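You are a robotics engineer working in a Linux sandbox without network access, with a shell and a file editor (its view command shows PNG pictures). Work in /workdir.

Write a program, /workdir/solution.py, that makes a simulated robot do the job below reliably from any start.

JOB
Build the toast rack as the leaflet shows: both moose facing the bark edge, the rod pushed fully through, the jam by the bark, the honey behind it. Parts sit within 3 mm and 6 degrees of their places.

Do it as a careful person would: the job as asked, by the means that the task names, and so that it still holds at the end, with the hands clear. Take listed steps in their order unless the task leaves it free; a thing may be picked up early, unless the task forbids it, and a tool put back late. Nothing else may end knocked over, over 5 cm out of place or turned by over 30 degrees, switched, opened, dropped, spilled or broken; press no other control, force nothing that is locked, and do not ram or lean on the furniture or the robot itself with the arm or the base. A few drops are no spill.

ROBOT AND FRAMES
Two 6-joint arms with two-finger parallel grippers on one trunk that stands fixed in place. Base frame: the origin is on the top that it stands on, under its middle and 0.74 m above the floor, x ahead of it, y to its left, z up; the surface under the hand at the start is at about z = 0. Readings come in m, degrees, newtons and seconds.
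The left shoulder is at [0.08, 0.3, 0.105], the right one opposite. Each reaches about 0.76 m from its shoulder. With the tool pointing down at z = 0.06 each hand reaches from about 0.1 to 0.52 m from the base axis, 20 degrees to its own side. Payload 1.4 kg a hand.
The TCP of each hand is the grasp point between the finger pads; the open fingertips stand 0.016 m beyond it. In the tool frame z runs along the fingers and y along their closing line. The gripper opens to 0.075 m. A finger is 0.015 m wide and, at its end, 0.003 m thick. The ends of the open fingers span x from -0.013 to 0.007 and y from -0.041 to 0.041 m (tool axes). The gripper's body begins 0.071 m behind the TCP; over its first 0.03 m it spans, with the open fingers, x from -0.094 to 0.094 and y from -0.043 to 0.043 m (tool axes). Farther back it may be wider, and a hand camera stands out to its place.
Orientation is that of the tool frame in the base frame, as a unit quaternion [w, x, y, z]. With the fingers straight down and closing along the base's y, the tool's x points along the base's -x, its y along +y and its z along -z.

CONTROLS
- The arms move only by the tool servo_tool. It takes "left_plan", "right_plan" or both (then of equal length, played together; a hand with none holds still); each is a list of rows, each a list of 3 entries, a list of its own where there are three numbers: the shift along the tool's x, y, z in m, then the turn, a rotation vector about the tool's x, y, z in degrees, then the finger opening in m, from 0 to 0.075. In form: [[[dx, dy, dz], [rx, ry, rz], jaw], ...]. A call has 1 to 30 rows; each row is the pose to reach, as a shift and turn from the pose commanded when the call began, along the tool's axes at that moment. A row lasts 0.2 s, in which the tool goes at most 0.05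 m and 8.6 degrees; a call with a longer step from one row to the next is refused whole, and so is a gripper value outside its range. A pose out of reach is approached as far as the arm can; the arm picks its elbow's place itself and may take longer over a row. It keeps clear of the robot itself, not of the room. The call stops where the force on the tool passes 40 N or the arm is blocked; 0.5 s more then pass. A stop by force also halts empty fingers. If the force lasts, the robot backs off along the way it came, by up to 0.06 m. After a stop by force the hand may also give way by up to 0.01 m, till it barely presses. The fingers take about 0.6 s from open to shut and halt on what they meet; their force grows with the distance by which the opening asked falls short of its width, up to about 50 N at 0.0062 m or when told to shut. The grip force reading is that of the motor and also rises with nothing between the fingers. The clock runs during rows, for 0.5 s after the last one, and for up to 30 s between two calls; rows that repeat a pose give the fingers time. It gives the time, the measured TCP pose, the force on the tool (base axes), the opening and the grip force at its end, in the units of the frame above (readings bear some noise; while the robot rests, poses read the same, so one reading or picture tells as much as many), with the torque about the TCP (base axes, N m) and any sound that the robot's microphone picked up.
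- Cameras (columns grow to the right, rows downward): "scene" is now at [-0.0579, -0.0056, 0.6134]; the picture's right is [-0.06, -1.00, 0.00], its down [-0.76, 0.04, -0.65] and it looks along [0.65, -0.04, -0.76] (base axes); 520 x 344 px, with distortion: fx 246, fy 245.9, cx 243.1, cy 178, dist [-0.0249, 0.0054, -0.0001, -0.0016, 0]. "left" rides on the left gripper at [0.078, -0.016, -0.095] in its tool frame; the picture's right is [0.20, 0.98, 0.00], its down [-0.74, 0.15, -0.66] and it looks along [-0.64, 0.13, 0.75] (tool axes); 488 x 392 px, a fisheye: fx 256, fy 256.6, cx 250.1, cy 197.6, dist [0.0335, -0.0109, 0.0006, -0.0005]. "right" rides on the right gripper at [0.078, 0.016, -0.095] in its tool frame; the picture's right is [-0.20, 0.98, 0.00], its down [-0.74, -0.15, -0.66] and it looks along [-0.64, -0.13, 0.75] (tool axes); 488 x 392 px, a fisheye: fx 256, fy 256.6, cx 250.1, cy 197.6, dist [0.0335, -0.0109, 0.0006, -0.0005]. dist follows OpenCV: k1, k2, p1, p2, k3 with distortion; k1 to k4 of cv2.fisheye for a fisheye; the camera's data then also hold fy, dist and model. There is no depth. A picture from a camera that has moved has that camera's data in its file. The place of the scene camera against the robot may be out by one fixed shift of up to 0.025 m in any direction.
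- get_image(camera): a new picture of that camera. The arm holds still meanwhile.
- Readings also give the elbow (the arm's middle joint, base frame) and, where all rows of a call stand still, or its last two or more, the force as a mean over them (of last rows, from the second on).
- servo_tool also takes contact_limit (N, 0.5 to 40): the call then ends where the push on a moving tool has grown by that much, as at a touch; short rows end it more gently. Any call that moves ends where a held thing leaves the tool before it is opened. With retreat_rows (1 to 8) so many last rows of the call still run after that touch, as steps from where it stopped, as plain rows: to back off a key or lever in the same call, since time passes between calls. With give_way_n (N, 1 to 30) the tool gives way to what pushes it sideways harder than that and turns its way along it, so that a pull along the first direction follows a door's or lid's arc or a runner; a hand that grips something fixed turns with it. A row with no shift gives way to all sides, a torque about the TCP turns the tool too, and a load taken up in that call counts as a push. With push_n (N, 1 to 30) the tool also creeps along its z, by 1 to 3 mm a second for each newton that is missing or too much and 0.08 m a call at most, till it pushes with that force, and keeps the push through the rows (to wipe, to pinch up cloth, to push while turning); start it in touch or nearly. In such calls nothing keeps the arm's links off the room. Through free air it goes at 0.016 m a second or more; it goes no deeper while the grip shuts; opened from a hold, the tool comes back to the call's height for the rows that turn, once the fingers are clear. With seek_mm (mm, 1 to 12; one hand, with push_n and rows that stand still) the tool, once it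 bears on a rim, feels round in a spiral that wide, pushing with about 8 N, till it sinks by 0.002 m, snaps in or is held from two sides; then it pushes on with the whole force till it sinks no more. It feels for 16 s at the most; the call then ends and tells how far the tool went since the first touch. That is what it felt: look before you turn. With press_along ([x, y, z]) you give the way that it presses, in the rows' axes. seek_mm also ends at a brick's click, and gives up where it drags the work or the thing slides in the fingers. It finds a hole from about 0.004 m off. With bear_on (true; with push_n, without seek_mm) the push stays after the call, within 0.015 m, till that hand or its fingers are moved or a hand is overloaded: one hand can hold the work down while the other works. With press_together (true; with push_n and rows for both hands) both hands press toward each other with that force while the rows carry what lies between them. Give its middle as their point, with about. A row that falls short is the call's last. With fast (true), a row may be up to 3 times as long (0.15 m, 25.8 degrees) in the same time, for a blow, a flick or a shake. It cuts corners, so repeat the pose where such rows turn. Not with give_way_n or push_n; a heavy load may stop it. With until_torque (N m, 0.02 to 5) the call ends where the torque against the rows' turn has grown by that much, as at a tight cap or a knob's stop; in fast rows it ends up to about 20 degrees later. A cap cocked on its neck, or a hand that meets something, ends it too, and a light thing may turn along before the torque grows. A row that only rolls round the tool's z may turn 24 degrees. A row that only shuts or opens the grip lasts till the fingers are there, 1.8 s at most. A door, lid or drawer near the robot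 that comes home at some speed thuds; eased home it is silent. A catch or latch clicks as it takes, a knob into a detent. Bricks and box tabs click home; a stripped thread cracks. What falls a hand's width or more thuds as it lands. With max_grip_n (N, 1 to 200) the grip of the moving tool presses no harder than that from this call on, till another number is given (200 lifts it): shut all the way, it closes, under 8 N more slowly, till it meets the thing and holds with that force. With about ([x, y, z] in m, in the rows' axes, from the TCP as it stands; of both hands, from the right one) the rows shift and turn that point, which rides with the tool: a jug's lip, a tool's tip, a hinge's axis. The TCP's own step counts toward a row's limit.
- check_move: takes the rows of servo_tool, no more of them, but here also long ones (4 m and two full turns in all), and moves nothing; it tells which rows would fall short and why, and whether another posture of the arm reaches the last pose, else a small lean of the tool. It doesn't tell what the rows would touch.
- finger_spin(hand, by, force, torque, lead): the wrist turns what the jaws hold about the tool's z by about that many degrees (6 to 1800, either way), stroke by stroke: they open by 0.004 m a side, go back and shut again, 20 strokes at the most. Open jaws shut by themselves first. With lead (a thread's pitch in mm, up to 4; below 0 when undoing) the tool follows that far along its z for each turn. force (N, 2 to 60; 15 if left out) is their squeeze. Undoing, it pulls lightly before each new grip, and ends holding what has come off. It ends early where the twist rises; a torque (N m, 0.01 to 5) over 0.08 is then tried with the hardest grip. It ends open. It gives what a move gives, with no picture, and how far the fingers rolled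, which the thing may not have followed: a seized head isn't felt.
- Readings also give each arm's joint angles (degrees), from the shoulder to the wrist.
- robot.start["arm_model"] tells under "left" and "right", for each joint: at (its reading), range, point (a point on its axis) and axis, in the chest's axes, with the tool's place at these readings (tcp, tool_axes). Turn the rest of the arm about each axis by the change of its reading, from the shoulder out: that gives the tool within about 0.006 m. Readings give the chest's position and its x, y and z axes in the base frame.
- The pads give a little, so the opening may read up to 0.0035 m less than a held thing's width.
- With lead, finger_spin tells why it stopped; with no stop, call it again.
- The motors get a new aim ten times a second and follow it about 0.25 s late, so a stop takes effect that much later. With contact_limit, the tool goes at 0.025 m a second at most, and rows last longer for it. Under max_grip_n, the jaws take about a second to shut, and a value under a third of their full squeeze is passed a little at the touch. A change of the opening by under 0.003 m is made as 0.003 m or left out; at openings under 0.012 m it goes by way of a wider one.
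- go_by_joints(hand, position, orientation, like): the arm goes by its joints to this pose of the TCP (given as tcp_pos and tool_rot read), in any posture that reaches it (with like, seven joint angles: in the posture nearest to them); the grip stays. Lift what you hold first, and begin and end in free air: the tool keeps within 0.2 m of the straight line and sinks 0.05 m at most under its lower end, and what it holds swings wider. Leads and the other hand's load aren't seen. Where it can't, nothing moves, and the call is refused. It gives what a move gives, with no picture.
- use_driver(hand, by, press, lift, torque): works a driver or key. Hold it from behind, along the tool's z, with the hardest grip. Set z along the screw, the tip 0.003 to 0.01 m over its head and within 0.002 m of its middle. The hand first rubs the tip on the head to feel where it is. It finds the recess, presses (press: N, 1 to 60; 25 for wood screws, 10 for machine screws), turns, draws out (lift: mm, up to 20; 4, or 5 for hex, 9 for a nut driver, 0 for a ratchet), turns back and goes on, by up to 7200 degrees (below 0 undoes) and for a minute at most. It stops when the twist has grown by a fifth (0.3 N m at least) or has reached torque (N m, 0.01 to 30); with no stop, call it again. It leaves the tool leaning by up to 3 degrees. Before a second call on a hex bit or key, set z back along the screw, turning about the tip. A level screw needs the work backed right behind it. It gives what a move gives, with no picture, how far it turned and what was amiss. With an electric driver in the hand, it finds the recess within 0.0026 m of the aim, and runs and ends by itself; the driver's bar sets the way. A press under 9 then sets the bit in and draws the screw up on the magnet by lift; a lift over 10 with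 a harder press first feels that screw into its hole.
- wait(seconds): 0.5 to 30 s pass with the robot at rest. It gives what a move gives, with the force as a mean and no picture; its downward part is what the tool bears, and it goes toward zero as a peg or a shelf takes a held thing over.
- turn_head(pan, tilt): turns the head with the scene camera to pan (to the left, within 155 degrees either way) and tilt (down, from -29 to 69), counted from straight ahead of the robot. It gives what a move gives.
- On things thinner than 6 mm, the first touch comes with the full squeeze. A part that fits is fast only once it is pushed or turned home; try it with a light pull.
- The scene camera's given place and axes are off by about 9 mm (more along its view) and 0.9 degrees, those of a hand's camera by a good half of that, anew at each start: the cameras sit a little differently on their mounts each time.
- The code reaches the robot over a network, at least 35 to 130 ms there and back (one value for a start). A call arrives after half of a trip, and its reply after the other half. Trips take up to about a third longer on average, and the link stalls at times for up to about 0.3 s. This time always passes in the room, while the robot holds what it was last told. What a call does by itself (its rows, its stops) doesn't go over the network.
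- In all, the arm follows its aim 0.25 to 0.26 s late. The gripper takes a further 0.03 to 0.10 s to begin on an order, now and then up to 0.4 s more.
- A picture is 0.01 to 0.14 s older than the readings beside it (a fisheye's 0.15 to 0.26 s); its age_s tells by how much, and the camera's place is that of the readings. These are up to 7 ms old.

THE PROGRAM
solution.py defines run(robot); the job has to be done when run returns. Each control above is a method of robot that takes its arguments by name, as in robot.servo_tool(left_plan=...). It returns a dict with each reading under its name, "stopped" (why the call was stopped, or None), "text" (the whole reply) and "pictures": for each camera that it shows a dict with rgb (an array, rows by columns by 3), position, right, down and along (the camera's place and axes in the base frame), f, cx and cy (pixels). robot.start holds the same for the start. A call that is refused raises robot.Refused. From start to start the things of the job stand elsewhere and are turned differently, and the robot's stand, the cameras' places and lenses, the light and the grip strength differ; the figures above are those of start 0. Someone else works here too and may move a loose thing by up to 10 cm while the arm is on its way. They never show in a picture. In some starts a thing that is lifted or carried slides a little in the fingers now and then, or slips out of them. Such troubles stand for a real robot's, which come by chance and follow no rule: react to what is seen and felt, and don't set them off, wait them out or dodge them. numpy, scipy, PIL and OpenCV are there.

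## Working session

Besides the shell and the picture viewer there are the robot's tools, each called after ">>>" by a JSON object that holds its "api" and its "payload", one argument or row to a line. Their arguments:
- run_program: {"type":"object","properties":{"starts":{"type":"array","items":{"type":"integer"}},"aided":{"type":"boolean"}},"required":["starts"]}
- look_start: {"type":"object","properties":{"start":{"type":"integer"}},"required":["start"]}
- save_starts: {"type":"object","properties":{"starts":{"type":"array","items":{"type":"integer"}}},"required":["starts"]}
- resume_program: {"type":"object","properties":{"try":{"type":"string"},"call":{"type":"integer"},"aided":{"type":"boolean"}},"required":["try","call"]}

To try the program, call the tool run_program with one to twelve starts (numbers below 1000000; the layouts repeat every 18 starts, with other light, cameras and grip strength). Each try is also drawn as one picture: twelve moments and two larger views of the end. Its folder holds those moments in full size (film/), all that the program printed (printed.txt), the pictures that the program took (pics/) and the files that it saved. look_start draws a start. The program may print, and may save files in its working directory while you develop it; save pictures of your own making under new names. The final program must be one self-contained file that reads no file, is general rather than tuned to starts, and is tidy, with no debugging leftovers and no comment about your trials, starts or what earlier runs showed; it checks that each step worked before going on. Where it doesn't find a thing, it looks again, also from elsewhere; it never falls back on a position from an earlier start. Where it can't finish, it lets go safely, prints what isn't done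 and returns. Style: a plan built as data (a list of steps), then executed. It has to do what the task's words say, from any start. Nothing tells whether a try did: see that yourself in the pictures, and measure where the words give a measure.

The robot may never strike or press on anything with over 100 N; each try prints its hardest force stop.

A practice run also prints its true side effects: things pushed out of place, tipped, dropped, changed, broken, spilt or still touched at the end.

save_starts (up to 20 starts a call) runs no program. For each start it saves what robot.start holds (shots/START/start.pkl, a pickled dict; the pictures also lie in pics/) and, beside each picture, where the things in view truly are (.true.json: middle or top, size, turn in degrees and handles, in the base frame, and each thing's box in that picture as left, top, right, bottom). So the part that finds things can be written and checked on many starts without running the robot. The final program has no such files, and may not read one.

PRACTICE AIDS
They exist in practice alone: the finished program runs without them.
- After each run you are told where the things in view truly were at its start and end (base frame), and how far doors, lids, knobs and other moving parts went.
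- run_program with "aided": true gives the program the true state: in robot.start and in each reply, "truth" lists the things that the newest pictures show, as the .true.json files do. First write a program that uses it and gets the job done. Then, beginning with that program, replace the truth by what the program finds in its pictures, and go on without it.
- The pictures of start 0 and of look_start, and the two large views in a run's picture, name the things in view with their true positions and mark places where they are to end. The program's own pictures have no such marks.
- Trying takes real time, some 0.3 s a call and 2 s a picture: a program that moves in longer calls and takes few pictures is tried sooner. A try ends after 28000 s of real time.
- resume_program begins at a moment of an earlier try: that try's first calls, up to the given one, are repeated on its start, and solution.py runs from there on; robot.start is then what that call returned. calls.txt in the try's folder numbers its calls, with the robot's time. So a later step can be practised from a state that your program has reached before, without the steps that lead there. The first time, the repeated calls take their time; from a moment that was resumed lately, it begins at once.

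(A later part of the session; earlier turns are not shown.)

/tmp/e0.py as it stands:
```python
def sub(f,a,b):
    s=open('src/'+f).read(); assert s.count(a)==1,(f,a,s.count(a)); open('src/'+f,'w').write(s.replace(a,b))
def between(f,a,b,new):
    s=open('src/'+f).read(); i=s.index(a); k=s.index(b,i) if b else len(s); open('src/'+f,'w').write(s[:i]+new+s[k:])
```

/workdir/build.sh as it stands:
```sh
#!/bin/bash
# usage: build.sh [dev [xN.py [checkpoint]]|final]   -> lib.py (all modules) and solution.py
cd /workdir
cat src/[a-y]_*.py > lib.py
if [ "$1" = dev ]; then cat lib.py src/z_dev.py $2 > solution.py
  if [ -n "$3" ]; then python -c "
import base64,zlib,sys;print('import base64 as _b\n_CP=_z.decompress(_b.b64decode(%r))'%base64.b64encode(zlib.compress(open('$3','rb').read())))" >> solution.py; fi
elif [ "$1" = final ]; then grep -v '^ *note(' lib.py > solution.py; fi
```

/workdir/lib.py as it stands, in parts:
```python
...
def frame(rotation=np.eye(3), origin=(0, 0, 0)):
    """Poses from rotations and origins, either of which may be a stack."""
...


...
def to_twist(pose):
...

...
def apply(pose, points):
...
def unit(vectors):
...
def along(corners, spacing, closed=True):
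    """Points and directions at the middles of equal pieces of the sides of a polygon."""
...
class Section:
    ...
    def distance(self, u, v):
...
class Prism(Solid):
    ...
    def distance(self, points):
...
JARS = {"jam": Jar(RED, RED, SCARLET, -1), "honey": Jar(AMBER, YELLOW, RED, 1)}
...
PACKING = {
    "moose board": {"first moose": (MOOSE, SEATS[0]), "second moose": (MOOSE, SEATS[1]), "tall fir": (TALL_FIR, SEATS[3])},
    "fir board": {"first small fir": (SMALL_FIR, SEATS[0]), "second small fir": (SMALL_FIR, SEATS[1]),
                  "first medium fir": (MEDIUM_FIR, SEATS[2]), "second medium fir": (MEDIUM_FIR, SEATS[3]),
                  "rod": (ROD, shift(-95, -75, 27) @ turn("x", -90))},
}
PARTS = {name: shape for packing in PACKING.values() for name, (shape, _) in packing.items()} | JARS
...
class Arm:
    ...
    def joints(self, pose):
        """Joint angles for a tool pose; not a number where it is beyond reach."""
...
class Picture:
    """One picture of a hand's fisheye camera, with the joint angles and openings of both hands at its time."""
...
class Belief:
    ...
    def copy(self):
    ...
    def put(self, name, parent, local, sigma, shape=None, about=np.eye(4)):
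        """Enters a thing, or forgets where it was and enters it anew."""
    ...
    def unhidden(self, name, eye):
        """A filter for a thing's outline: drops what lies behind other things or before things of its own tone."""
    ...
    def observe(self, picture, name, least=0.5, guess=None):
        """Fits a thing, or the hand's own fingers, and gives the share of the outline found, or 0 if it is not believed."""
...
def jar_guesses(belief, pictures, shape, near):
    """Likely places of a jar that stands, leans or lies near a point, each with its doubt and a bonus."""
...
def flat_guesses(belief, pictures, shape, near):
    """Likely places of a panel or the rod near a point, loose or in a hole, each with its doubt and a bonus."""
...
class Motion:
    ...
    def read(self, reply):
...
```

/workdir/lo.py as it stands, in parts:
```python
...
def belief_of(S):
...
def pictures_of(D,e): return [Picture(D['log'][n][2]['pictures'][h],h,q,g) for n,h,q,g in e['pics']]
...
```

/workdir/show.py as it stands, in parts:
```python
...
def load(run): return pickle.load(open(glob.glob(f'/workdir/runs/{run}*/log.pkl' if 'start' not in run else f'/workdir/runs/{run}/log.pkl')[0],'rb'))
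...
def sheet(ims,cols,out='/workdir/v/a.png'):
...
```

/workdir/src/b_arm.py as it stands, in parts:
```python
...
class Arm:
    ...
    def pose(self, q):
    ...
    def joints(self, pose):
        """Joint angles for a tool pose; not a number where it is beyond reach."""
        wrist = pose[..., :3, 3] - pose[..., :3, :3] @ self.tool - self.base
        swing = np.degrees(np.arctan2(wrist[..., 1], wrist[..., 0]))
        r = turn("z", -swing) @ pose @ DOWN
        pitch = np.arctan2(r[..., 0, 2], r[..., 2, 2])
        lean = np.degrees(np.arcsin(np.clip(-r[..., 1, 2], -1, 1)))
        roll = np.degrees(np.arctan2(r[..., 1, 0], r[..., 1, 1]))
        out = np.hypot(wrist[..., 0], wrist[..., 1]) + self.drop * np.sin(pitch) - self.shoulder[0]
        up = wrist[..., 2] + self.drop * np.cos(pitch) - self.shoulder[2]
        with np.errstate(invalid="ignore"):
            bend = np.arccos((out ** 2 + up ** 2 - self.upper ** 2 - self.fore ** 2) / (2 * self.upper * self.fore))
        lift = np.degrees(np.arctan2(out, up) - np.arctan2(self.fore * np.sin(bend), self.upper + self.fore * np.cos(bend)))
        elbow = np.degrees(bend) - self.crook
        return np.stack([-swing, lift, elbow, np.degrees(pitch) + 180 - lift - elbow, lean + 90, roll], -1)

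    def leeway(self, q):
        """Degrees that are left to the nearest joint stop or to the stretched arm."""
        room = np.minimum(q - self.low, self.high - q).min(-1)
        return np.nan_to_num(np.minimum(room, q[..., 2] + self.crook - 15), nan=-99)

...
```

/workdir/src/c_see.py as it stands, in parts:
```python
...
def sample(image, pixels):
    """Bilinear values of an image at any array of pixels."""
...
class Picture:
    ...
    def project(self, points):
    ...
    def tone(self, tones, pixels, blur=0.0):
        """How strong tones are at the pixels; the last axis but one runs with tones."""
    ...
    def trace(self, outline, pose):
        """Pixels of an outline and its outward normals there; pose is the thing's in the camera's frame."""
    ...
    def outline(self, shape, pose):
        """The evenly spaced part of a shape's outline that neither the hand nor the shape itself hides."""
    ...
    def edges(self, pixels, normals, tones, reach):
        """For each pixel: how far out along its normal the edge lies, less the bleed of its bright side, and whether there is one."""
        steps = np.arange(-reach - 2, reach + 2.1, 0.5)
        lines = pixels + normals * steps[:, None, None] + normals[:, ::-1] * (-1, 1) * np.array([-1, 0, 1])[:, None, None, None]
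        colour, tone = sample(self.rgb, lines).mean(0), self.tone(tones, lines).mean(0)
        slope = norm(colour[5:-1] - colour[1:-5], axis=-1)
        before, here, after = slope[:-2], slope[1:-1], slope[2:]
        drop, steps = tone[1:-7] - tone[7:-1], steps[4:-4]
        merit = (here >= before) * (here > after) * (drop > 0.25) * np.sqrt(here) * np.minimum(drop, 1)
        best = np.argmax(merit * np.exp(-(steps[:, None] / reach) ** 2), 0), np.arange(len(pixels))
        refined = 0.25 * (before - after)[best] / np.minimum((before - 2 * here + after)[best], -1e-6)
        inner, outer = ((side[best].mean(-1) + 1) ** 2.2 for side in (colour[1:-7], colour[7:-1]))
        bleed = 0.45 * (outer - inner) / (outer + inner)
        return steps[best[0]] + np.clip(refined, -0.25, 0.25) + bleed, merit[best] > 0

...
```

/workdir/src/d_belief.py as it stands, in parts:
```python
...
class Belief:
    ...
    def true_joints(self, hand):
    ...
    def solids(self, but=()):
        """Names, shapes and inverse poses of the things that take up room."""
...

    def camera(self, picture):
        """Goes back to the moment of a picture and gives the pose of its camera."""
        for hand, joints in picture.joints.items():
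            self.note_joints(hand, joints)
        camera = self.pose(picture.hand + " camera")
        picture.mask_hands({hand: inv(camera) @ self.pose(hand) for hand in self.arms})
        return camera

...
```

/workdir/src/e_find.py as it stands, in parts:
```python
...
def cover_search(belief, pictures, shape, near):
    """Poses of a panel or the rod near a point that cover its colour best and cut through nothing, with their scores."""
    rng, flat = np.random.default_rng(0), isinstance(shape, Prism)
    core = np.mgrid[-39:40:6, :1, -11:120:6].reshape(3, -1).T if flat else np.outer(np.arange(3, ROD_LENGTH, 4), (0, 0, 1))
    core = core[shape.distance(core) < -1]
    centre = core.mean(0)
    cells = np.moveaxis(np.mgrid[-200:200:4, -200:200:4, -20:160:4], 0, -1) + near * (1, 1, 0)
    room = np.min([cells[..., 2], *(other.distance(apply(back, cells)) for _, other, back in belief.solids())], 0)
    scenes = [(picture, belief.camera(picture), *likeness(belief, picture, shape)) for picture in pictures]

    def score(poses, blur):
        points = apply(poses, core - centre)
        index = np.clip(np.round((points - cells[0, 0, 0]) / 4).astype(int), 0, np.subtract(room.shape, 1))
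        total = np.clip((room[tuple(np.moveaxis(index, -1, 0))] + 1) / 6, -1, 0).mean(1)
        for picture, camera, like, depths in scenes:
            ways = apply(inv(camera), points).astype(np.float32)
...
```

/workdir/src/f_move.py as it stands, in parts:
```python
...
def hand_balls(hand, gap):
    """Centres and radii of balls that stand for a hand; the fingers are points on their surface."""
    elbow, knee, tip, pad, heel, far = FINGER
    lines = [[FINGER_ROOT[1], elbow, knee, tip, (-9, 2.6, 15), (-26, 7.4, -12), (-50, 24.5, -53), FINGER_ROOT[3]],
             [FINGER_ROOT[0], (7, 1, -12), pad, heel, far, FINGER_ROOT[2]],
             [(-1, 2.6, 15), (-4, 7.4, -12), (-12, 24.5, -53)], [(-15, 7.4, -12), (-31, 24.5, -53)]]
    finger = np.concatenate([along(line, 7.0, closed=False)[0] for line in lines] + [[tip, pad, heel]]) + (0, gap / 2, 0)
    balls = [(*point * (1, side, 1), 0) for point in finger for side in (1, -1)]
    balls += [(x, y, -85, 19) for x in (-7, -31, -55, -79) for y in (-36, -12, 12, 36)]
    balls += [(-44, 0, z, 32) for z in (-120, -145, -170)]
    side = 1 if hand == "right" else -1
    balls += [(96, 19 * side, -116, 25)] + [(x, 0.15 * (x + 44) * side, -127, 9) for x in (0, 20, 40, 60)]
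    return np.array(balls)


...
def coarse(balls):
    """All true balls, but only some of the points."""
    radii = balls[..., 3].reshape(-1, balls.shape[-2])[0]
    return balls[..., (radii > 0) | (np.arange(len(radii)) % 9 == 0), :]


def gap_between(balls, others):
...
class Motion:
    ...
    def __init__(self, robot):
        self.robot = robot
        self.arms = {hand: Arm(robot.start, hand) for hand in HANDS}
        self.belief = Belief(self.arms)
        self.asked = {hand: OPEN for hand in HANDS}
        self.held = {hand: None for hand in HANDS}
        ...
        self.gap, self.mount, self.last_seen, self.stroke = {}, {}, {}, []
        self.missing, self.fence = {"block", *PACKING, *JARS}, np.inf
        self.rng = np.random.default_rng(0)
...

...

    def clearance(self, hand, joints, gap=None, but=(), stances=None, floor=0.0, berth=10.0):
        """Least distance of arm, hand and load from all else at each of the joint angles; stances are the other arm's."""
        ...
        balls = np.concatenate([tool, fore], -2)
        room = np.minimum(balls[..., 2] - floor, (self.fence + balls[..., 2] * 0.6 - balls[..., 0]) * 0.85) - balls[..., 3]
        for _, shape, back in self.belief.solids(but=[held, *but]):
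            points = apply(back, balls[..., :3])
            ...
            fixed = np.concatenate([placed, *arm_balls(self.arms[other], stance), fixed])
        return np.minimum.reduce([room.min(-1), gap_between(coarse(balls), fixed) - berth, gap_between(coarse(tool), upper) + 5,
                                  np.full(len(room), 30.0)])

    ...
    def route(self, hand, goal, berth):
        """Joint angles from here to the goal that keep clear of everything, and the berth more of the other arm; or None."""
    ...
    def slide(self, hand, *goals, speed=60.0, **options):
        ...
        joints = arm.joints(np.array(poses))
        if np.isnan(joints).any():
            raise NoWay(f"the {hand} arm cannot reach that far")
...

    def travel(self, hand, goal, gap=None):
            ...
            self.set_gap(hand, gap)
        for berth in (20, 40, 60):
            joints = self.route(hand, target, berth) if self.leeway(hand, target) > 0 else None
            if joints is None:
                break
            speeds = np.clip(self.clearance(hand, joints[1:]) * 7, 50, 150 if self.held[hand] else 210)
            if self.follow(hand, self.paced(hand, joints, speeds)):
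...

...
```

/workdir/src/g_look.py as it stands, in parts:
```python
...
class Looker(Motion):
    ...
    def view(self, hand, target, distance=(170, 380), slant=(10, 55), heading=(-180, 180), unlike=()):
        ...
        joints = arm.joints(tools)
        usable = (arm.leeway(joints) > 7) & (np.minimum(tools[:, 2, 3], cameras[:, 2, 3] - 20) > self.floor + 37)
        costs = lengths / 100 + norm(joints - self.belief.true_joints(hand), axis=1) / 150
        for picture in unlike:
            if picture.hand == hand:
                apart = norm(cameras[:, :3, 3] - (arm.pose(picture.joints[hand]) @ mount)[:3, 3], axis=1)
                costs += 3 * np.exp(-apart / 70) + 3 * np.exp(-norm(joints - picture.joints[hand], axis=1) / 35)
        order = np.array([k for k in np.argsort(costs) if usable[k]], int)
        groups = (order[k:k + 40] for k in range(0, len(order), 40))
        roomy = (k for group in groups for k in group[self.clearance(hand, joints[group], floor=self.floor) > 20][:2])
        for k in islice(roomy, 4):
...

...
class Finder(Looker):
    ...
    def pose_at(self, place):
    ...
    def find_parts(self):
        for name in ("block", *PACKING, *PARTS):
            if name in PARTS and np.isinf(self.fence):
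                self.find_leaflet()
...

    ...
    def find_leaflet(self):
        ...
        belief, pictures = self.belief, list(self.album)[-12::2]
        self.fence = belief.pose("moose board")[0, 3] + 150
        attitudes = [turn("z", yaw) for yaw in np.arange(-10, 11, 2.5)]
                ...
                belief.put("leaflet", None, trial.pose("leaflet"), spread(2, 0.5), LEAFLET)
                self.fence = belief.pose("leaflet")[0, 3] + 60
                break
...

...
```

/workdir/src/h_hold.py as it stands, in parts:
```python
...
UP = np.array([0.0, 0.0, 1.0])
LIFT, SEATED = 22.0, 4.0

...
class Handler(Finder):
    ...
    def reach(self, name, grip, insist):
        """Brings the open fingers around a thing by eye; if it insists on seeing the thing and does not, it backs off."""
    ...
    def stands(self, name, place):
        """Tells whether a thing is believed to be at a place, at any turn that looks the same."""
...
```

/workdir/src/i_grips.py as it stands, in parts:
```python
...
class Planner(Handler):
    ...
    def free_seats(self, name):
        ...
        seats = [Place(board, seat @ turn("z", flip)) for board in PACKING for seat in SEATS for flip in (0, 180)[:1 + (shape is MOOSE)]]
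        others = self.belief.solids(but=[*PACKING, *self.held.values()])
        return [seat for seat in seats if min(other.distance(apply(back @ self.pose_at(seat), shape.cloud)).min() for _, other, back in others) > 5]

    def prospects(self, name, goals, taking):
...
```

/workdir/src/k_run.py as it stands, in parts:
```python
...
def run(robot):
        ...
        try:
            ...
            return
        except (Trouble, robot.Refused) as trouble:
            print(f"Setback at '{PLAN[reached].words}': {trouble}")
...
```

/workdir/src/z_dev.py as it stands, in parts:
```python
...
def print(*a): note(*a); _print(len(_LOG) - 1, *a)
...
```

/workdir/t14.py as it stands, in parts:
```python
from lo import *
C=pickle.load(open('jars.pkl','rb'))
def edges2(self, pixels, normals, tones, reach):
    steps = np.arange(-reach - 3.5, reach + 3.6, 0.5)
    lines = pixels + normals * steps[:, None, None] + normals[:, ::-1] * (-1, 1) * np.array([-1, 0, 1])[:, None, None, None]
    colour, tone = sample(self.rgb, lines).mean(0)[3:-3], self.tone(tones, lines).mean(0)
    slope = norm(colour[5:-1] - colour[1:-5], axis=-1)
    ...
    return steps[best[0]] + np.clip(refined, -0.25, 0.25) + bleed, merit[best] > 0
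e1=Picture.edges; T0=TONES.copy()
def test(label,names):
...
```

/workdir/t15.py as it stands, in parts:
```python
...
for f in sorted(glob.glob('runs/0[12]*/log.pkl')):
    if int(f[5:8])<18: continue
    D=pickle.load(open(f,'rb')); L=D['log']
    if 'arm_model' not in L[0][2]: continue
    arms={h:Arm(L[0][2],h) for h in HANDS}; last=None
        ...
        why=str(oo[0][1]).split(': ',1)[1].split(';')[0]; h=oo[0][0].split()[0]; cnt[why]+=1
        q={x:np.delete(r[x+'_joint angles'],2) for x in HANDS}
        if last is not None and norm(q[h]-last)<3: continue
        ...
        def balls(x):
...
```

```bash
cd /workdir; python - <<'E'
s=open('t15.py').read()
s=s.replace("q={x:np.delete(r[x+'_joint angles'],2) for x in HANDS}","q={x:arms[x].joints(frame(Rotation.from_quat(np.roll(r[x+'_tool_rot'],-1)).as_matrix(),np.array(r[x+'_tcp_pos'])*1000)) for x in HANDS}")
s=s.replace("<18: continue","<10: continue").replace("if 'arm_model' not in L[0][2]: continue","if 'arm_model' not in L[0][2] or 'joint' in f: continue")
open('t15.py','w').write(s)
E
python t15.py | grep -v "joint . at" | cut -c1-190
```

```text
012_start3/ 302 r the arm would meet the other arm [(-4, 'body', 'fing'), (15, 'knuck', 'body'), (23, 'wrist', 'body')]
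017_start35 421 l the arm would meet the other arm [(3, 'body', 'knuck'), (8, 'fing', 'body'), (13, 'body', 'wrist')]
020_start43 216 l the arm would meet the other arm [(49, 'fing', 'body'), (52, 'body', 'knuck'), (63, 'body', 'wrist')]
021_start46 533 l the arm would meet the robot's body ([(0, 'fing', 'foot'), (10, 'fing', 'upper')], array([ 37.3, -25.5, 136. ,  74.9,  92.8, -34.8]))
021_start48 320 r the arm would meet the other arm [(44, 'fing', 'body'), (64, 'body', 'knuck'), (66, 'body', 'body')]
021_start48 366 r the arm would meet the other arm [(41, 'fing', 'body'), (57, 'body', 'knuck'), (65, 'fing', 'fing')]
021_start48 367 r the arm would meet the other arm [(39, 'fing', 'body'), (65, 'body', 'body'), (66, 'fing', 'fing')]
021_start48 371 r the arm would meet the other arm [(38, 'fing', 'body'), (46, 'body', 'knuck'), (56, 'body', 'wrist')]
021_start48 374 r the arm would meet the other arm [(51, 'fing', 'body'), (52, 'body', 'knuck'), (60, 'fing', 'knuck')]
021_start48 453 r the arm would meet the other arm [(52, 'fing', 'body'), (56, 'body', 'knuck'), (66, 'body', 'fore')]
021_start48 487 r the arm would meet the other arm [(66, 'body', 'knuck'), (71, 'fing', 'body'), (75, 'body', 'wrist')]
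021_start48 526 r the arm would meet the other arm [(54, 'body', 'knuck'), (58, 'fing', 'body'), (62, 'fing', 'knuck')]
```

```bash
cd /workdir; ls shots | head -30 | tr '\n' ' '; python - <<'E'
import json,glob,numpy as np
for s in (0,1,2,3,4,5,8,9,11,16):
    T={}
    for f in glob.glob(f'shots/{s}/pics/*.true.json'):
        d=json.load(open(f)); d=d if isinstance(d,list) else d.get('things',d)
        for t in d: T[t['name']]=t
    if s==0: print(list(T)); print([t for n,t in T.items() if 'leaflet' in n][0])
    print(s,'; '.join(f"{n[:14]} {np.round(np.array(t.get('middle',t.get('top')))*1000).astype(int).tolist()} {t.get('turn')}" for n,t in T.items() if any(w in n for w in('leaflet','block','jam','honey','pizza'))))
E
```

```text
0 1 10 11 12 13 14 15 16 17 2 3 4 5 6 7 8 9 ['slotted maple block', 'moose end panel', 'small fir divider', 'medium fir divider', 'tall fir divider', 'brass tie rod', 'mini jam jar', 'mini honey jar', 'moose parts board', 'fir parts board', 'leaflet', 'cracker pack', 'marshmallow pack']
{'name': 'leaflet', 'centre': [0.597, 0.001, 0.133], 'size': [0.42, 0.193, 0.265], 'yaw': -91.0, 'tilt': 0, 'foot_top_z': [0.0, 0.265], 'box': [-45, 118, 180, 465]}Traceback (most recent call last):
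  File "<stdin>", line 8, in <module>
  File "<stdin>", line 8, in <genexpr>
TypeError: unsupported operand type(s) for *: 'NoneType' and 'int'
```

```bash
cd /workdir; python - <<'E'
import json,glob,numpy as np
for s in (0,1,2,3,5,8,9,11,16):
    T={}
    for f in glob.glob(f'shots/{s}/pics/*.true.json'):
        d=json.load(open(f)); d=d if isinstance(d,list) else d.get('things',d)
        for t in d: T[t['name'],tuple(np.round(t['centre'],2))]=t
    print(s,'; '.join(f"{n[0][:12]} {np.round(np.array(t['centre'])*1000).astype(int).tolist()} {t.get('yaw')}" for n,t in T.items() if any(w in n[0] for w in('leaflet','block','jam','honey','pizza','pack'))))
E
python - <<'E'
from show import *
D=load('021_start55'); L=D['log']
import numpy as np
P=[(n,np.round(np.array(r['right_tcp_pos'])*1000)) for n,(a,k,r) in enumerate(L) if a=='servo_tool' and 'right_plan' in k]
P.sort(key=lambda e:-(e[1][0]-0.6*e[1][2])); print([(n,p.astype(int).tolist()) for n,p in P[:8]])
print([ (n,r['stopped'][:30]) for n,(a,k,r) in enumerate(L) if r.get('stopped') and 'contact_limit' not in k])
E
tail -5 runs/021_start55/calls.txt | cut -c1-200
```

```text
0 slotted mapl [340, -2, 17] -85.0; mini jam jar [177, 186, 25] -101.0; mini honey j [299, 381, 35] -130.0; leaflet [597, 1, 133] -91.0; cracker pack [280, -637, 11] -88.0; marshmallow  [180, -653, 12] -94.0
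1 slotted mapl [275, 168, 17] -97.0; mini jam jar [222, 419, 35] 60.0; mini honey j [434, 419, 29] -171.0; cracker pack [230, -487, 11] -88.0; brown pizza  [333, -612, 2] None; brown pizza  [226, -602, 2] None
2 slotted mapl [318, 212, 17] -90.0; mini jam jar [253, 457, 35] -166.0; mini honey j [347, 630, 25] 108.0; cracker pack [280, -437, 11] -88.0; marshmallow  [180, -453, 12] -94.0; brown pizza  [383, -562, 2] None
3 slotted mapl [319, 113, 17] -84.0; mini jam jar [433, 216, 25] 3.0; mini honey j [175, 459, 25] -84.0; leaflet [597, 85, 133] -89.0; cracker pack [280, -537, 11] -88.0; brown pizza  [383, -662, 2] None
5 slotted mapl [340, 211, 17] -82.0; mini jam jar [496, 464, 25] -69.0; mini honey j [203, 473, 29] -45.0; cracker pack [280, -437, 11] -88.0; marshmallow  [180, -453, 12] -94.0; brown pizza  [383, -562, 2] None
8 slotted mapl [347, 22, 17] -93.0; mini honey j [170, 143, 25] 77.0; leaflet [598, 26, 133] -87.0; cracker pack [280, -637, 11] -88.0; marshmallow  [180, -653, 12] -94.0
9 slotted mapl [339, 203, 17] -97.0; mini jam jar [195, 640, 29] -146.0; mini honey j [202, 415, 35] 132.0; cracker pack [280, -437, 11] -88.0; marshmallow  [180, -453, 12] -94.0; brown pizza  [383, -562, 2] None
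11 slotted mapl [315, 115, 17] -90.0; mini jam jar [212, 242, 25] 87.0; mini honey j [474, 379, 29] 134.0; cracker pack [280, -537, 11] -88.0; marshmallow  [180, -553, 12] -94.0; brown pizza  [383, -662, 2] None
16 slotted mapl [338, 9, 17] -84.0; mini jam jar [298, 361, 35] 76.0; mini honey j [172, 194, 22] -96.0; leaflet [605, 7, 133] -90.0; cracker pack [280, -637, 11] -88.0; marshmallow  [180, -653, 12] -94.0
[(1056, [542, -495, 141]), (1047, [531, -190, 135]), (1050, [533, -489, 141]), (1044, [521, -235, 137]), (1053, [520, -413, 137]), (1101, [514, -463, 137]), (1104, [509, -448, 156]), (1041, [489, -186, 140])]
[]
1709 2925.5 s servo_tool
1710 2926.5 s wait
1711 2926.6 s get_image
1712 2928.1 s servo_tool
1713 2933.5 s servo_tool
```

```bash
cd /workdir; cp -r src /tmp/src_021; cat > /tmp/e1.py <<'E'
from e0 import *
# IK
sub('b_arm.py','''"""Joint angles for a tool pose; not a number where it is beyond reach."""''','''"""Joint angles for a tool pose; the arm is stretched out where that is beyond reach."""''')
sub('b_arm.py','''        with np.errstate(invalid="ignore"):
            bend = np.arccos((out ** 2 + up ** 2 - self.upper ** 2 - self.fore ** 2) / (2 * self.upper * self.fore))
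''','''        bend = np.arccos(np.clip((out ** 2 + up ** 2 - self.upper ** 2 - self.fore ** 2) / (2 * self.upper * self.fore), -1, 1))
''')
sub('b_arm.py','''np.nan_to_num(np.minimum(room, q[..., 2] + self.crook - 15), nan=-99)''','''np.minimum(room, 0.6 * (q[..., 2] + self.crook - 22))''')
sub('f_move.py','''        if np.isnan(joints).any():''','''        if self.leeway(hand, joints[-1]) < -10:''')
# berths
sub('f_move.py','''        for berth in (20, 40, 60):
            joints = self.route(hand, target, berth) if self.leeway(hand, target) > 0 else None
            if joints is None:
                break
''','''        for berth in (60, 20, 90) if self.leeway(hand, target) > 0 else ():
            joints = self.route(hand, target, berth)
            if joints is None:
                continue
''')
sub('f_move.py','''(np.arange(len(radii)) % 9 == 0), :]''','''(np.arange(len(radii)) % 9 == 0) | (np.arange(len(radii)) < 2), :]''')
sub('f_move.py','''np.concatenate([along(line, 7.0, closed=False)[0] for line in lines] + [[tip, pad, heel]])''','''np.concatenate([[tip, pad, heel]] + [along(line, 7.0, closed=False)[0] for line in lines])''')
sub('f_move.py','''"""All true balls, but only some of the points."""''','''"""All true balls and the fingertips, but only some of the other points."""''')
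sub('f_move.py','''gap_between(coarse(tool), upper) + 5,''','''gap_between(coarse(tool), upper),''')
# fence
sub('f_move.py','''self.missing, self.fence = {"block", *PACKING, *JARS}, np.inf''','''self.missing, self.fence = {"block", *PACKING, *JARS}, None''')
sub('f_move.py','''        room = np.minimum(balls[..., 2] - floor, (self.fence + balls[..., 2] * 0.6 - balls[..., 0]) * 0.85) - balls[..., 3]
''','''        room = np.minimum(balls[..., 2] - floor, self.short_of_fence(balls)) - balls[..., 3]
''')
sub('f_move.py','''    def clearance(self''','''    def short_of_fence(self, points):
        """How far points are before a fence that leans back like the leaflet, and comes nearer where other work stands."""
        if self.fence is None:
            return np.inf
        x = self.fence[0] - np.clip(self.fence[1] - points[..., 1] - 340, 0, 120)
        return (x + points[..., 2] * 0.6 - points[..., 0]) * 0.85

    def clearance(self''')
sub('g_look.py','np.isinf(self.fence)','self.fence is None')
sub('g_look.py','''self.fence = belief.pose("moose board")[0, 3] + 150''','''self.fence = belief.pose("moose board")[0, 3] + 150, belief.pose("block")[1, 3]''')
sub('g_look.py','''self.fence = belief.pose("leaflet")[0, 3] + 60''','''self.fence = belief.pose("leaflet")[:2, 3] + (60, 0)''')
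# views
sub('g_look.py','''        usable = (arm.leeway(joints) > 7) & (np.minimum(tools[:, 2, 3], cameras[:, 2, 3] - 20) > self.floor + 37)
        costs = lengths / 100 + norm(joints - self.belief.true_joints(hand), axis=1) / 150
''','''        usable = (arm.leeway(joints) > 7) & (np.minimum(tools[:, 2, 3], cameras[:, 2, 3] - 20) > self.floor + 37)
        cameras, joints, lengths = cameras[usable], joints[usable], lengths[usable]
        sight_lines = target + unit(cameras[:, None, :3, 3] - target) * np.arange(45, 160, 5)[:, None]
        costs = lengths / 100 + norm(joints - self.belief.true_joints(hand), axis=1) / 150
        costs += 2 * np.clip(1 - self.belief.distance(sight_lines).min(1) / 15, 0, 1)
''')
sub('g_look.py','''        order = np.array([k for k in np.argsort(costs) if usable[k]], int)
''','''        order = np.argsort(costs)
''')
sub('g_look.py','''self.clearance(hand, joints[group], floor=self.floor) > 20]''','''self.clearance(hand, joints[group], floor=self.floor, berth=55) > 20]''')
sub('d_belief.py','''    def camera(self, picture):''','''    def distance(self, points, but=()):
        """How far points are from the nearest thing or the table."""
        return np.min([points[..., 2], *(shape.distance(apply(back, points)) for _, shape, back in self.solids(but))], 0)

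    def camera(self, picture):''')
sub('e_find.py','''room = np.min([cells[..., 2], *(other.distance(apply(back, cells)) for _, other, back in belief.solids())], 0)''','''room = belief.distance(cells)''')
sub('i_grips.py','''        others = self.belief.solids(but=[*PACKING, *self.held.values()])
        return [seat for seat in seats if min(other.distance(apply(back @ self.pose_at(seat), shape.cloud)).min() for _, other, back in others) > 5]
''','''        return [seat for seat in seats if self.belief.distance(apply(self.pose_at(seat), shape.cloud), [*PACKING, *self.held.values()]).min() > 5]
''')
sub('h_hold.py','LIFT, SEATED = 22.0, 4.0','LIFT, SEATED = 22.0, 7.0')
sub('k_run.py','except (Trouble, robot.Refused) as trouble','except (Trouble, robot.Refused, LookupError, ValueError) as trouble')
E
PYTHONPATH=/tmp python /tmp/e1.py; ./build.sh; cat t8.py | head -60; cat t13.py | head -30
```

```text
"""offline whole job with a kinematic fake and perfect sight"""
from fake import *
import lib
NOTES=[]
lib.note=lambda *a:NOTES.append(a); lib.FORCE_CORNER=0
Belief.observe=lambda s,*a,**k:1.0
Motion.picture=lambda s,h:type('P',(),dict(hand=h,joints=dict(s.joints)))()
def make(n):
    f=Fake(n); j=Builder(f); furnish(j,n); j.calibrated=set(HANDS); j.surveyed=set(HANDS); j.missing=set(); j.fence=j.belief.pose('leaflet')[0,3]+60
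    og=Handler.grasp
    W=j.W={h:0 for h in HANDS}; f.width=lambda h:W[h]/1000
    def grasp(name,grip): W[grip.hand]=grip.width-.7; og(j,name,grip)
    def release(hand): Handler.release(j,hand); W[hand]=0
    j.grasp=grasp; j.release=release
    for h in HANDS: j.rise(h)
    return j
if __name__=='__main__':
  for n in map(int,sys.argv[1:]):
    t=time.process_time(); j=make(n); NOTES.clear()
    try:
        for step in PLAN:
            if step.arguments and step.arguments[0] in JARS and step.arguments[0] not in j.belief.things: continue
            if step.action is Builder.inspect and not JARS.keys()<=j.belief.things.keys(): continue
            step.action(j,*step.arguments)
    except Trouble as e: print('TROUBLE',step.words,e)
    print(n,f'cpu {time.process_time()-t:.0f} rows {j.robot.rows}',' '.join(f"{a[3][0]}{a[2]:.2f}"+('' if a[7]=='block' else '*' if a[7] else '!') for a in NOTES if a[0]=='take'),flush=True)
"""benchmark of all jar searches in the logs"""
from lo import *
import os
def cases():
    out=[]
    for run in sorted(os.listdir('runs')):
        if run[:3] not in ('016','017','020','021') or not os.path.exists(f'runs/{run}/log.pkl'): continue
        D=load(run); L=[e for e in D['ev'] if e['kind']=='loose' and e['name'] in JARS]
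        for k,e in enumerate(L):
            good=next((g for g in L[k:] if g['name']==e['name'] and g['ok']),None)
            truth=good['pose'] if good and norm((good['pose'][:3,3]-e['near'])[:2])<50 else None
            out.append(dict(run=run,n=e['n'],name=e['name'],near=e['near'],state=e['state'],ok=e['ok'],truth=truth,pics=[(D['log'][n][2]['pictures'][h],h,q,g) for n,h,q,g in e['pics']]))
    return out
if __name__=='__main__':
    C=cases(); pickle.dump(C,open('jars.pkl','wb')); print(len(C),sum(c['truth'] is not None for c in C),[(c['run'],c['n']) for c in C if c['truth'] is not None and not c['ok']])
    ims=[]
    for c in [c for c in C if c['truth'] is not None and not c['ok'] and c['name']=='honey'][:4]:
        b=belief_of(c['state']); b.put(c['name'],None,c['truth'],spread(2,1),JARS[c['name']])
        for a in c['pics']:
            p=Picture(*a); s=b.observe(p,c['name'],.2); cam=b.camera(p); pose=inv(cam)@b.pose(c['name']); o=p.outline(JARS[c['name']],pose)
            if not len(o.points): continue
            px,nn=p.trace(o,pose); off,f=p.edges(px,nn,o.tones,2.0); m=px.mean(0); M=np.array([[5,0,190-5*m[0]],[0,5,190-5*m[1]]])
            im=cv2.warpAffine(np.ascontiguousarray(a[0]['rgb'][...,::-1]),M,(380,380),flags=cv2.INTER_CUBIC)
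            for x,k,g in zip(px,off,f): cv2.circle(im,tuple(np.round((x-m)*5+190).astype(int).tolist()),2,(0,255,0) if g and abs(k)<.9 else (255,0,0) if g else (0,0,255),-1)
            im=np.ascontiguousarray(im[::-1,::-1]); cv2.putText(im,f'{s:.2f}',(5,22),0,.7,(0,255,255),2); ims.append(im)
    sheet(ims[:8],4)
```

```bash
cd /workdir; sed -i "s/j.fence=j.belief.pose('leaflet')\[0,3\]+60/j.fence=j.belief.pose('leaflet')[:2,3]+(60,0)/" t8.py; grep -n "fence" t10.py fake.py | cut -c1-80; cat > t16.py <<'E'
from lo import *
src=open('t14.py').read(); exec(src[src.index('C=pickle'):src.index('e1=Picture')])
Picture.edges=edges2; W=.5
R=[]
for c in C:
    b=belief_of(c['state']); pics=[Picture(*a) for a in c['pics']]; name=c['name']; best=(0,[],None)
    for place,sigma,bonus in jar_guesses(b,pics,JARS[name],c['near']):
        t=b.copy(); t.put(name,*place,sigma,JARS[name]); sh=[t.observe(p,name,.4) for p in pics]
        best=max(best,(np.mean(sh or [0])+bonus,sh,t.pose(name)),key=lambda e:e[0])
    R.append((c,best))
    if (c['truth'] is None and best[0]>.35) or (c['truth'] is not None and best[0]<.68): print(c['run'],c['n'],name,c['near'],'true' if c['truth'] is not None else 'FALSE',round(best[0],2),[round(s,2) for s in best[1]],None if best[2] is None else (best[2][:3,3],best[2][:3,2]))
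E
python t16.py | cut -c1-200
```

```text
016_start29 86 honey [462.4 372.8  25. ] true 0.57 [0.0, np.float64(0.9), np.float64(0.8)] (array([471.3, 381.3,  27.4]), array([ 0.3, -0. ,  1. ]))
016_start31 882 honey [379.1 325.   25. ] FALSE 0.61 [np.float64(0.94), np.float64(0.76), 0.0] (array([381.8, 328.1,  32.9]), array([0., 0., 1.]))
020_start41 80 jam [511.8 459.   25. ] true 0.57 [0.0, np.float64(0.91), np.float64(0.69)] (array([510.6, 447.3,  24.9]), array([-0., -0.,  1.]))
021_start53 76 jam [487.6 276.8  25. ] true 0.6 [np.float64(0.8), np.float64(0.89), 0.0] (array([491. , 273.7,  22.8]), array([ 0., -0.,  1.]))
021_start55 76 jam [214. 447.  25.] true 0.54 [np.float64(0.81), np.float64(0.67), 0.0] (array([202.6, 423.4,  35. ]), array([-0., -0.,  1.]))
021_start55 85 honey [408.9 418.7  25. ] true 0.57 [np.float64(0.92), 0.0, np.float64(0.8)] (array([415.6, 428.1,  26.4]), array([ 0.3, -0. ,  1. ]))
021_start55 228 honey [405.5 417.1  25. ] true 0.53 [0.0, np.float64(0.75), np.float64(0.85)] (array([414.9, 427.8,  26.4]), array([ 0.3, -0. ,  1. ]))
021_start55 324 honey [403.8 410.5  25. ] true 0.57 [0.0, np.float64(0.89), np.float64(0.83)] (array([415.1, 428.2,  25.9]), array([ 0.3, -0. ,  1. ]))
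```

```bash
cd /workdir; cat > /tmp/e2.py <<'E'
from e0 import *
sub('c_see.py','''        steps = np.arange(-reach - 2, reach + 2.1, 0.5)
''','''        steps = np.arange(-reach - 3.5, reach + 3.6, 0.5)
''')
sub('c_see.py','''sample(self.rgb, lines).mean(0), self''','''sample(self.rgb, lines).mean(0)[3:-3], self''')
sub('c_see.py','''drop, steps = tone[1:-7] - tone[7:-1], steps[4:-4]''','''drop, steps = np.maximum(tone[4:-10] - tone[10:-4], (tone[:-14] - tone[14:]) / 2), steps[7:-7]''')
E
PYTHONPATH=/tmp python /tmp/e2.py; ./build.sh; cat > t17.py <<'E'
from lo import *
D=load(sys.argv[1]); ids=[int(x) for x in sys.argv[2:]]; ims=[]
for e in D['ev']:
    if e['kind']=='loose' and e['n'] in ids:
        b=belief_of(e['state']); pics=pictures_of(D,e); name=e['name']; R=[]
        for place,sigma,bonus in flat_guesses(b,pics,PARTS[name],e['near']):
            t=b.copy(); t.put(name,*place,sigma,PARTS[name]); g=t.pose(name); sh=[round(float(t.observe(p,name,.3)),2) for p in pics]
            print(e['n'],place.parent,round(bonus,2),sh,to_twist(inv(b.pose('block'))@g)*[1,1,1,57.3,57.3,57.3]); R.append((np.mean(sh)+bonus,t))
        t=max(R,key=lambda r:r[0])[1]
        for p,(n,*_) in zip(pics,e['pics']):
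            cam=t.camera(p); pose=inv(cam)@t.pose(name); o=t.unhidden(name,cam[:3,3])(p.outline(PARTS[name],pose),np.zeros(6)); im=(255*(p.rgb[...,::-1]/255)**.7).astype(np.uint8); m=p.project(apply(pose,[PARTS[name].middle]))[0]
            im=cv2.warpAffine(im,np.array([[2,0,200-2*m[0]],[0,2,200-2*m[1]]]),(400,400))
            if len(o.points):
                for x in p.trace(o,pose)[0]: cv2.circle(im,tuple(np.round((x-m)*2+200).astype(int).tolist()),1,(0,255,255),-1)
            ims.append(np.ascontiguousarray(im[::-1,::-1]))
sheet(ims,3)
E
python show.py 021_start55 notes 660 1400 | grep "loose" | awk '{print $1,$6,$7,$8,$9,$10,$11}' | head -50 | tr '\n' ';' | cut -c1-1500; echo; python t17.py 021_start55 668 677
```

```text
668 [266.2 67.4 25. ] False ;677 [249.3 0.1 25. ] False ;686 [258.8 132.8 25. ] False ;695 [190.5 68.3 25. ] False ;710 [228.2 123.2 25. ] False ;719 [188.4 126.9 25. ] False ;734 [213.1 249.5 25. ] False ;743 [229.2 478.3 25. ] False ;752 [279.1 317.6 25. ] False ;761 [483.8 385.8 25. ] False ;776 [500. 418.2 25. ] False ;785 [397.5 443.5 25. ] False ;794 [288.7 420.5 25. ] False ;809 [191.8 177.8 25. ] False ;818 [260.1 165.8 25. ] False ;827 [232.1 226.2 25. ] False ;836 [205.1 12. 25. ] False ;851 [363.4 220.3 25. ] False ;860 [495.2 272.8 25. ] False ;869 [389.2 283.7 25. ] False ;878 [462.2 287.5 25. ] False ;884 [ 88. 370.9 25. ] False;893 [200.9 523.1 25. ] False ;902 [241.5 323.2 25. ] False ;911 [257.3 564.8 25. ] False ;926 [543.8 402.4 25. ] False ;935 [546.5 438.5 25. ] False ;944 [504.7 572.9 25. ] False ;960 [246.3 -46.2 25. ] False ;969 [326.1 -95.1 25. ] False ;985 [411. 45.6 25. ] False ;994 [488.6 69.8 25. ] False ;1003 [282.3 7.1 25. ] False ;1013 [341.3 -6.9 25. ] False ;1028 [ 250.1 -255.8 25. ] False;1034 [ 168. -304.8 25.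 ] False;1049 [ 511.3 -185.9 25. ] False;1058 [ 558.6 -467.4 25. ] False;1067 [ 343. -243.1 25. ] False;1082 [ 234.1 -391.7 25. ] False;1082 [ 93.6 -334.9 25. ] False;1091 [ 199.3 -464.1 25. ] False;1106 [ 494.6 -455.8 25. ] False;1115 [ 256.9 -368.9 25. ] False;1124 [ 166.5 -482.8 25. ] False;1133 [ 273.4 -460.3 25. ] False;1151 [261.3 137.2 25. ] False ;1160 [310.9 134.6 25. ] False ;1169 [243.7 16.5 25. ] False ;1178 [269. 94.5 25. 

668 None 0.0 [0.0, 0.3, 0.0] [ 20.2 -83.6  17.8 -51.6 -85.3 132. ]
668 None -0.01 [0.38, 0.33, 0.44] [ 11.7 -94.9  12.9  13.5 -21.1  -0.1]
668 None -0.01 [0.0, 0.34, 0.33] [ 10.9 -74.   10.5  62.4   0.1   9.6]
668 None -0.01 [0.0, 0.49, 0.0] [ -9.6 -81.5   8.   61.   12.3  22.6]
668 block 0.04 [0.31, 0.0, 0.36] [   1.  -113.5    0.     0.     0.     0. ]
668 block 0.04 [0.36, 0.0, 0.34] [   1.  -113.5    0.     0.    -0.   180. ]
677 None 0.0 [0.41, 0.0, 0.0] [  25.3 -143.5    4.   -64.5  -82.2   52.6]
677 None -0.0 [0.38, 0.0, 0.0] [  24.8 -141.4   -0.3  -60.3  -82.3   61.2]
677 None -0.0 [0.0, 0.0, 0.0] [ -25.1 -123.6    3.6   87.1   15.8   38.9]
677 None -0.01 [0.0, 0.0, 0.0] [ -19.7 -119.     1.8   84.    17.4   30.3]
```

View /workdir/v/a.png

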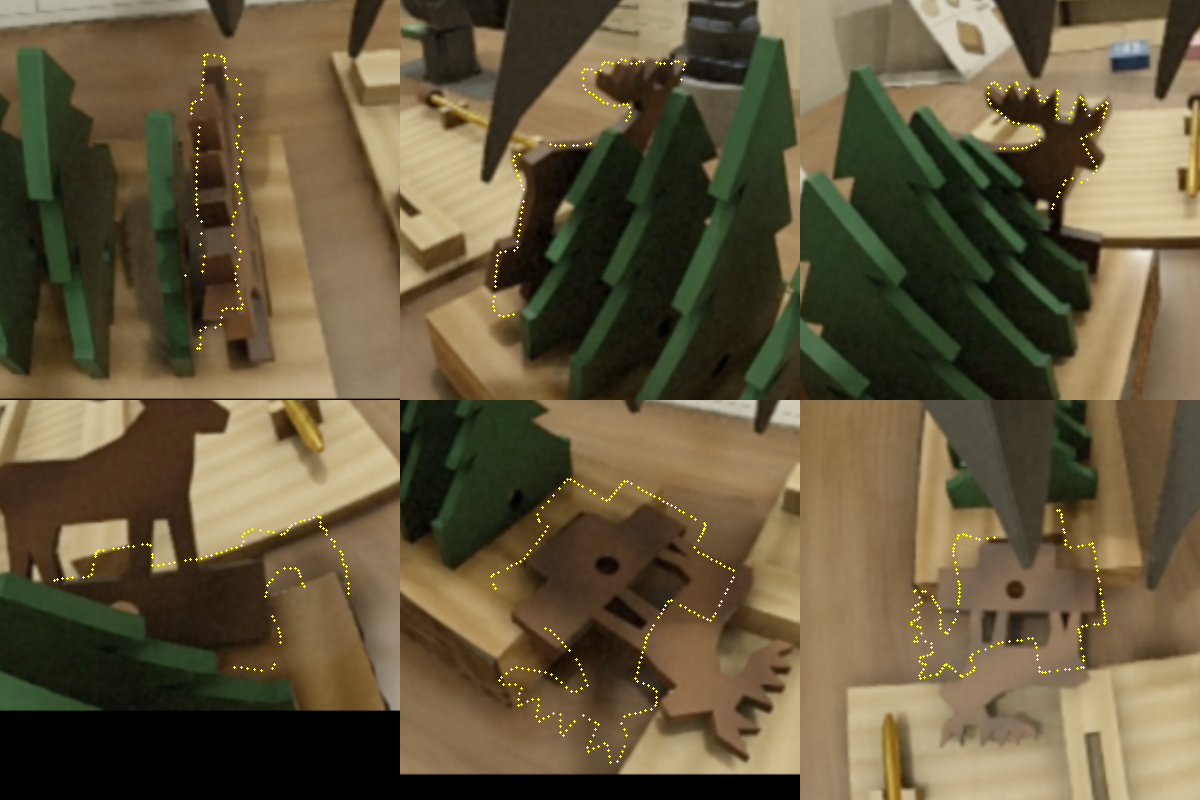

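```bash
cd /workdir; python show.py 021_start55 notes 1170 1500 | grep "loose" | grep True | cut -c1-150; python t17.py 021_start55 836 1003 1169
```

```text
1411 # loose first moose [277.1  16.2  25. ] True [238.3   6.4  34.9] [ 0.  -0.1  1. ] [-0.2 -1.  -0.1] None
836 None 0.0 [0.0, 0.0, 0.0] [   6.  -142.6    4.5   96.7  -63.   -58.5]
836 None -0.0 [0.0, 0.0, 0.0] [   5.8 -147.6    3.8   87.2  -69.9  -59.9]
836 None -0.0 [0.0, 0.0, 0.0] [  -1.7 -169.5   -5.1  -72.8  -48.4   17.1]
836 None -0.01 [0.0, 0.0, 0.0] [   2.7 -167.9   -4.8  -73.2  -52.7   23.6]
1003 None 0.0 [0.0, 0.0, 0.0] [  -4.6 -169.   -17.4   34.8   93.1   63.4]
1003 None -0.0 [0.0, 0.0, 0.0] [  -1.5 -164.3  -15.8   40.1   90.6   54.6]
1003 None -0.0 [0.0, 0.0, 0.0] [ -12.6 -164.7  -21.1  -77.5   44.5  -89.3]
1003 None -0.01 [0.0, 0.0, 0.0] [  -8.3 -163.   -18.7  -78.5   38.   -95.2]
1169 None 0.0 [0.0, 0.0, 0.0] [ -29.  -175.3  -18.1  -91.5   40.5  -78.2]
1169 None -0.0 [0.0, 0.0, 0.36] [   6.4 -143.1  -21.4   79.3  -23.5   12.3]
1169 None -0.0 [0.31, 0.0, 0.0] [ -29.9 -176.7  -22.8  -78.3   40.   -79.8]
1169 None -0.0 [0.4, 0.0, 0.0] [  -3.4 -142.7  -23.9   80.6  -14.2   16.3]
```

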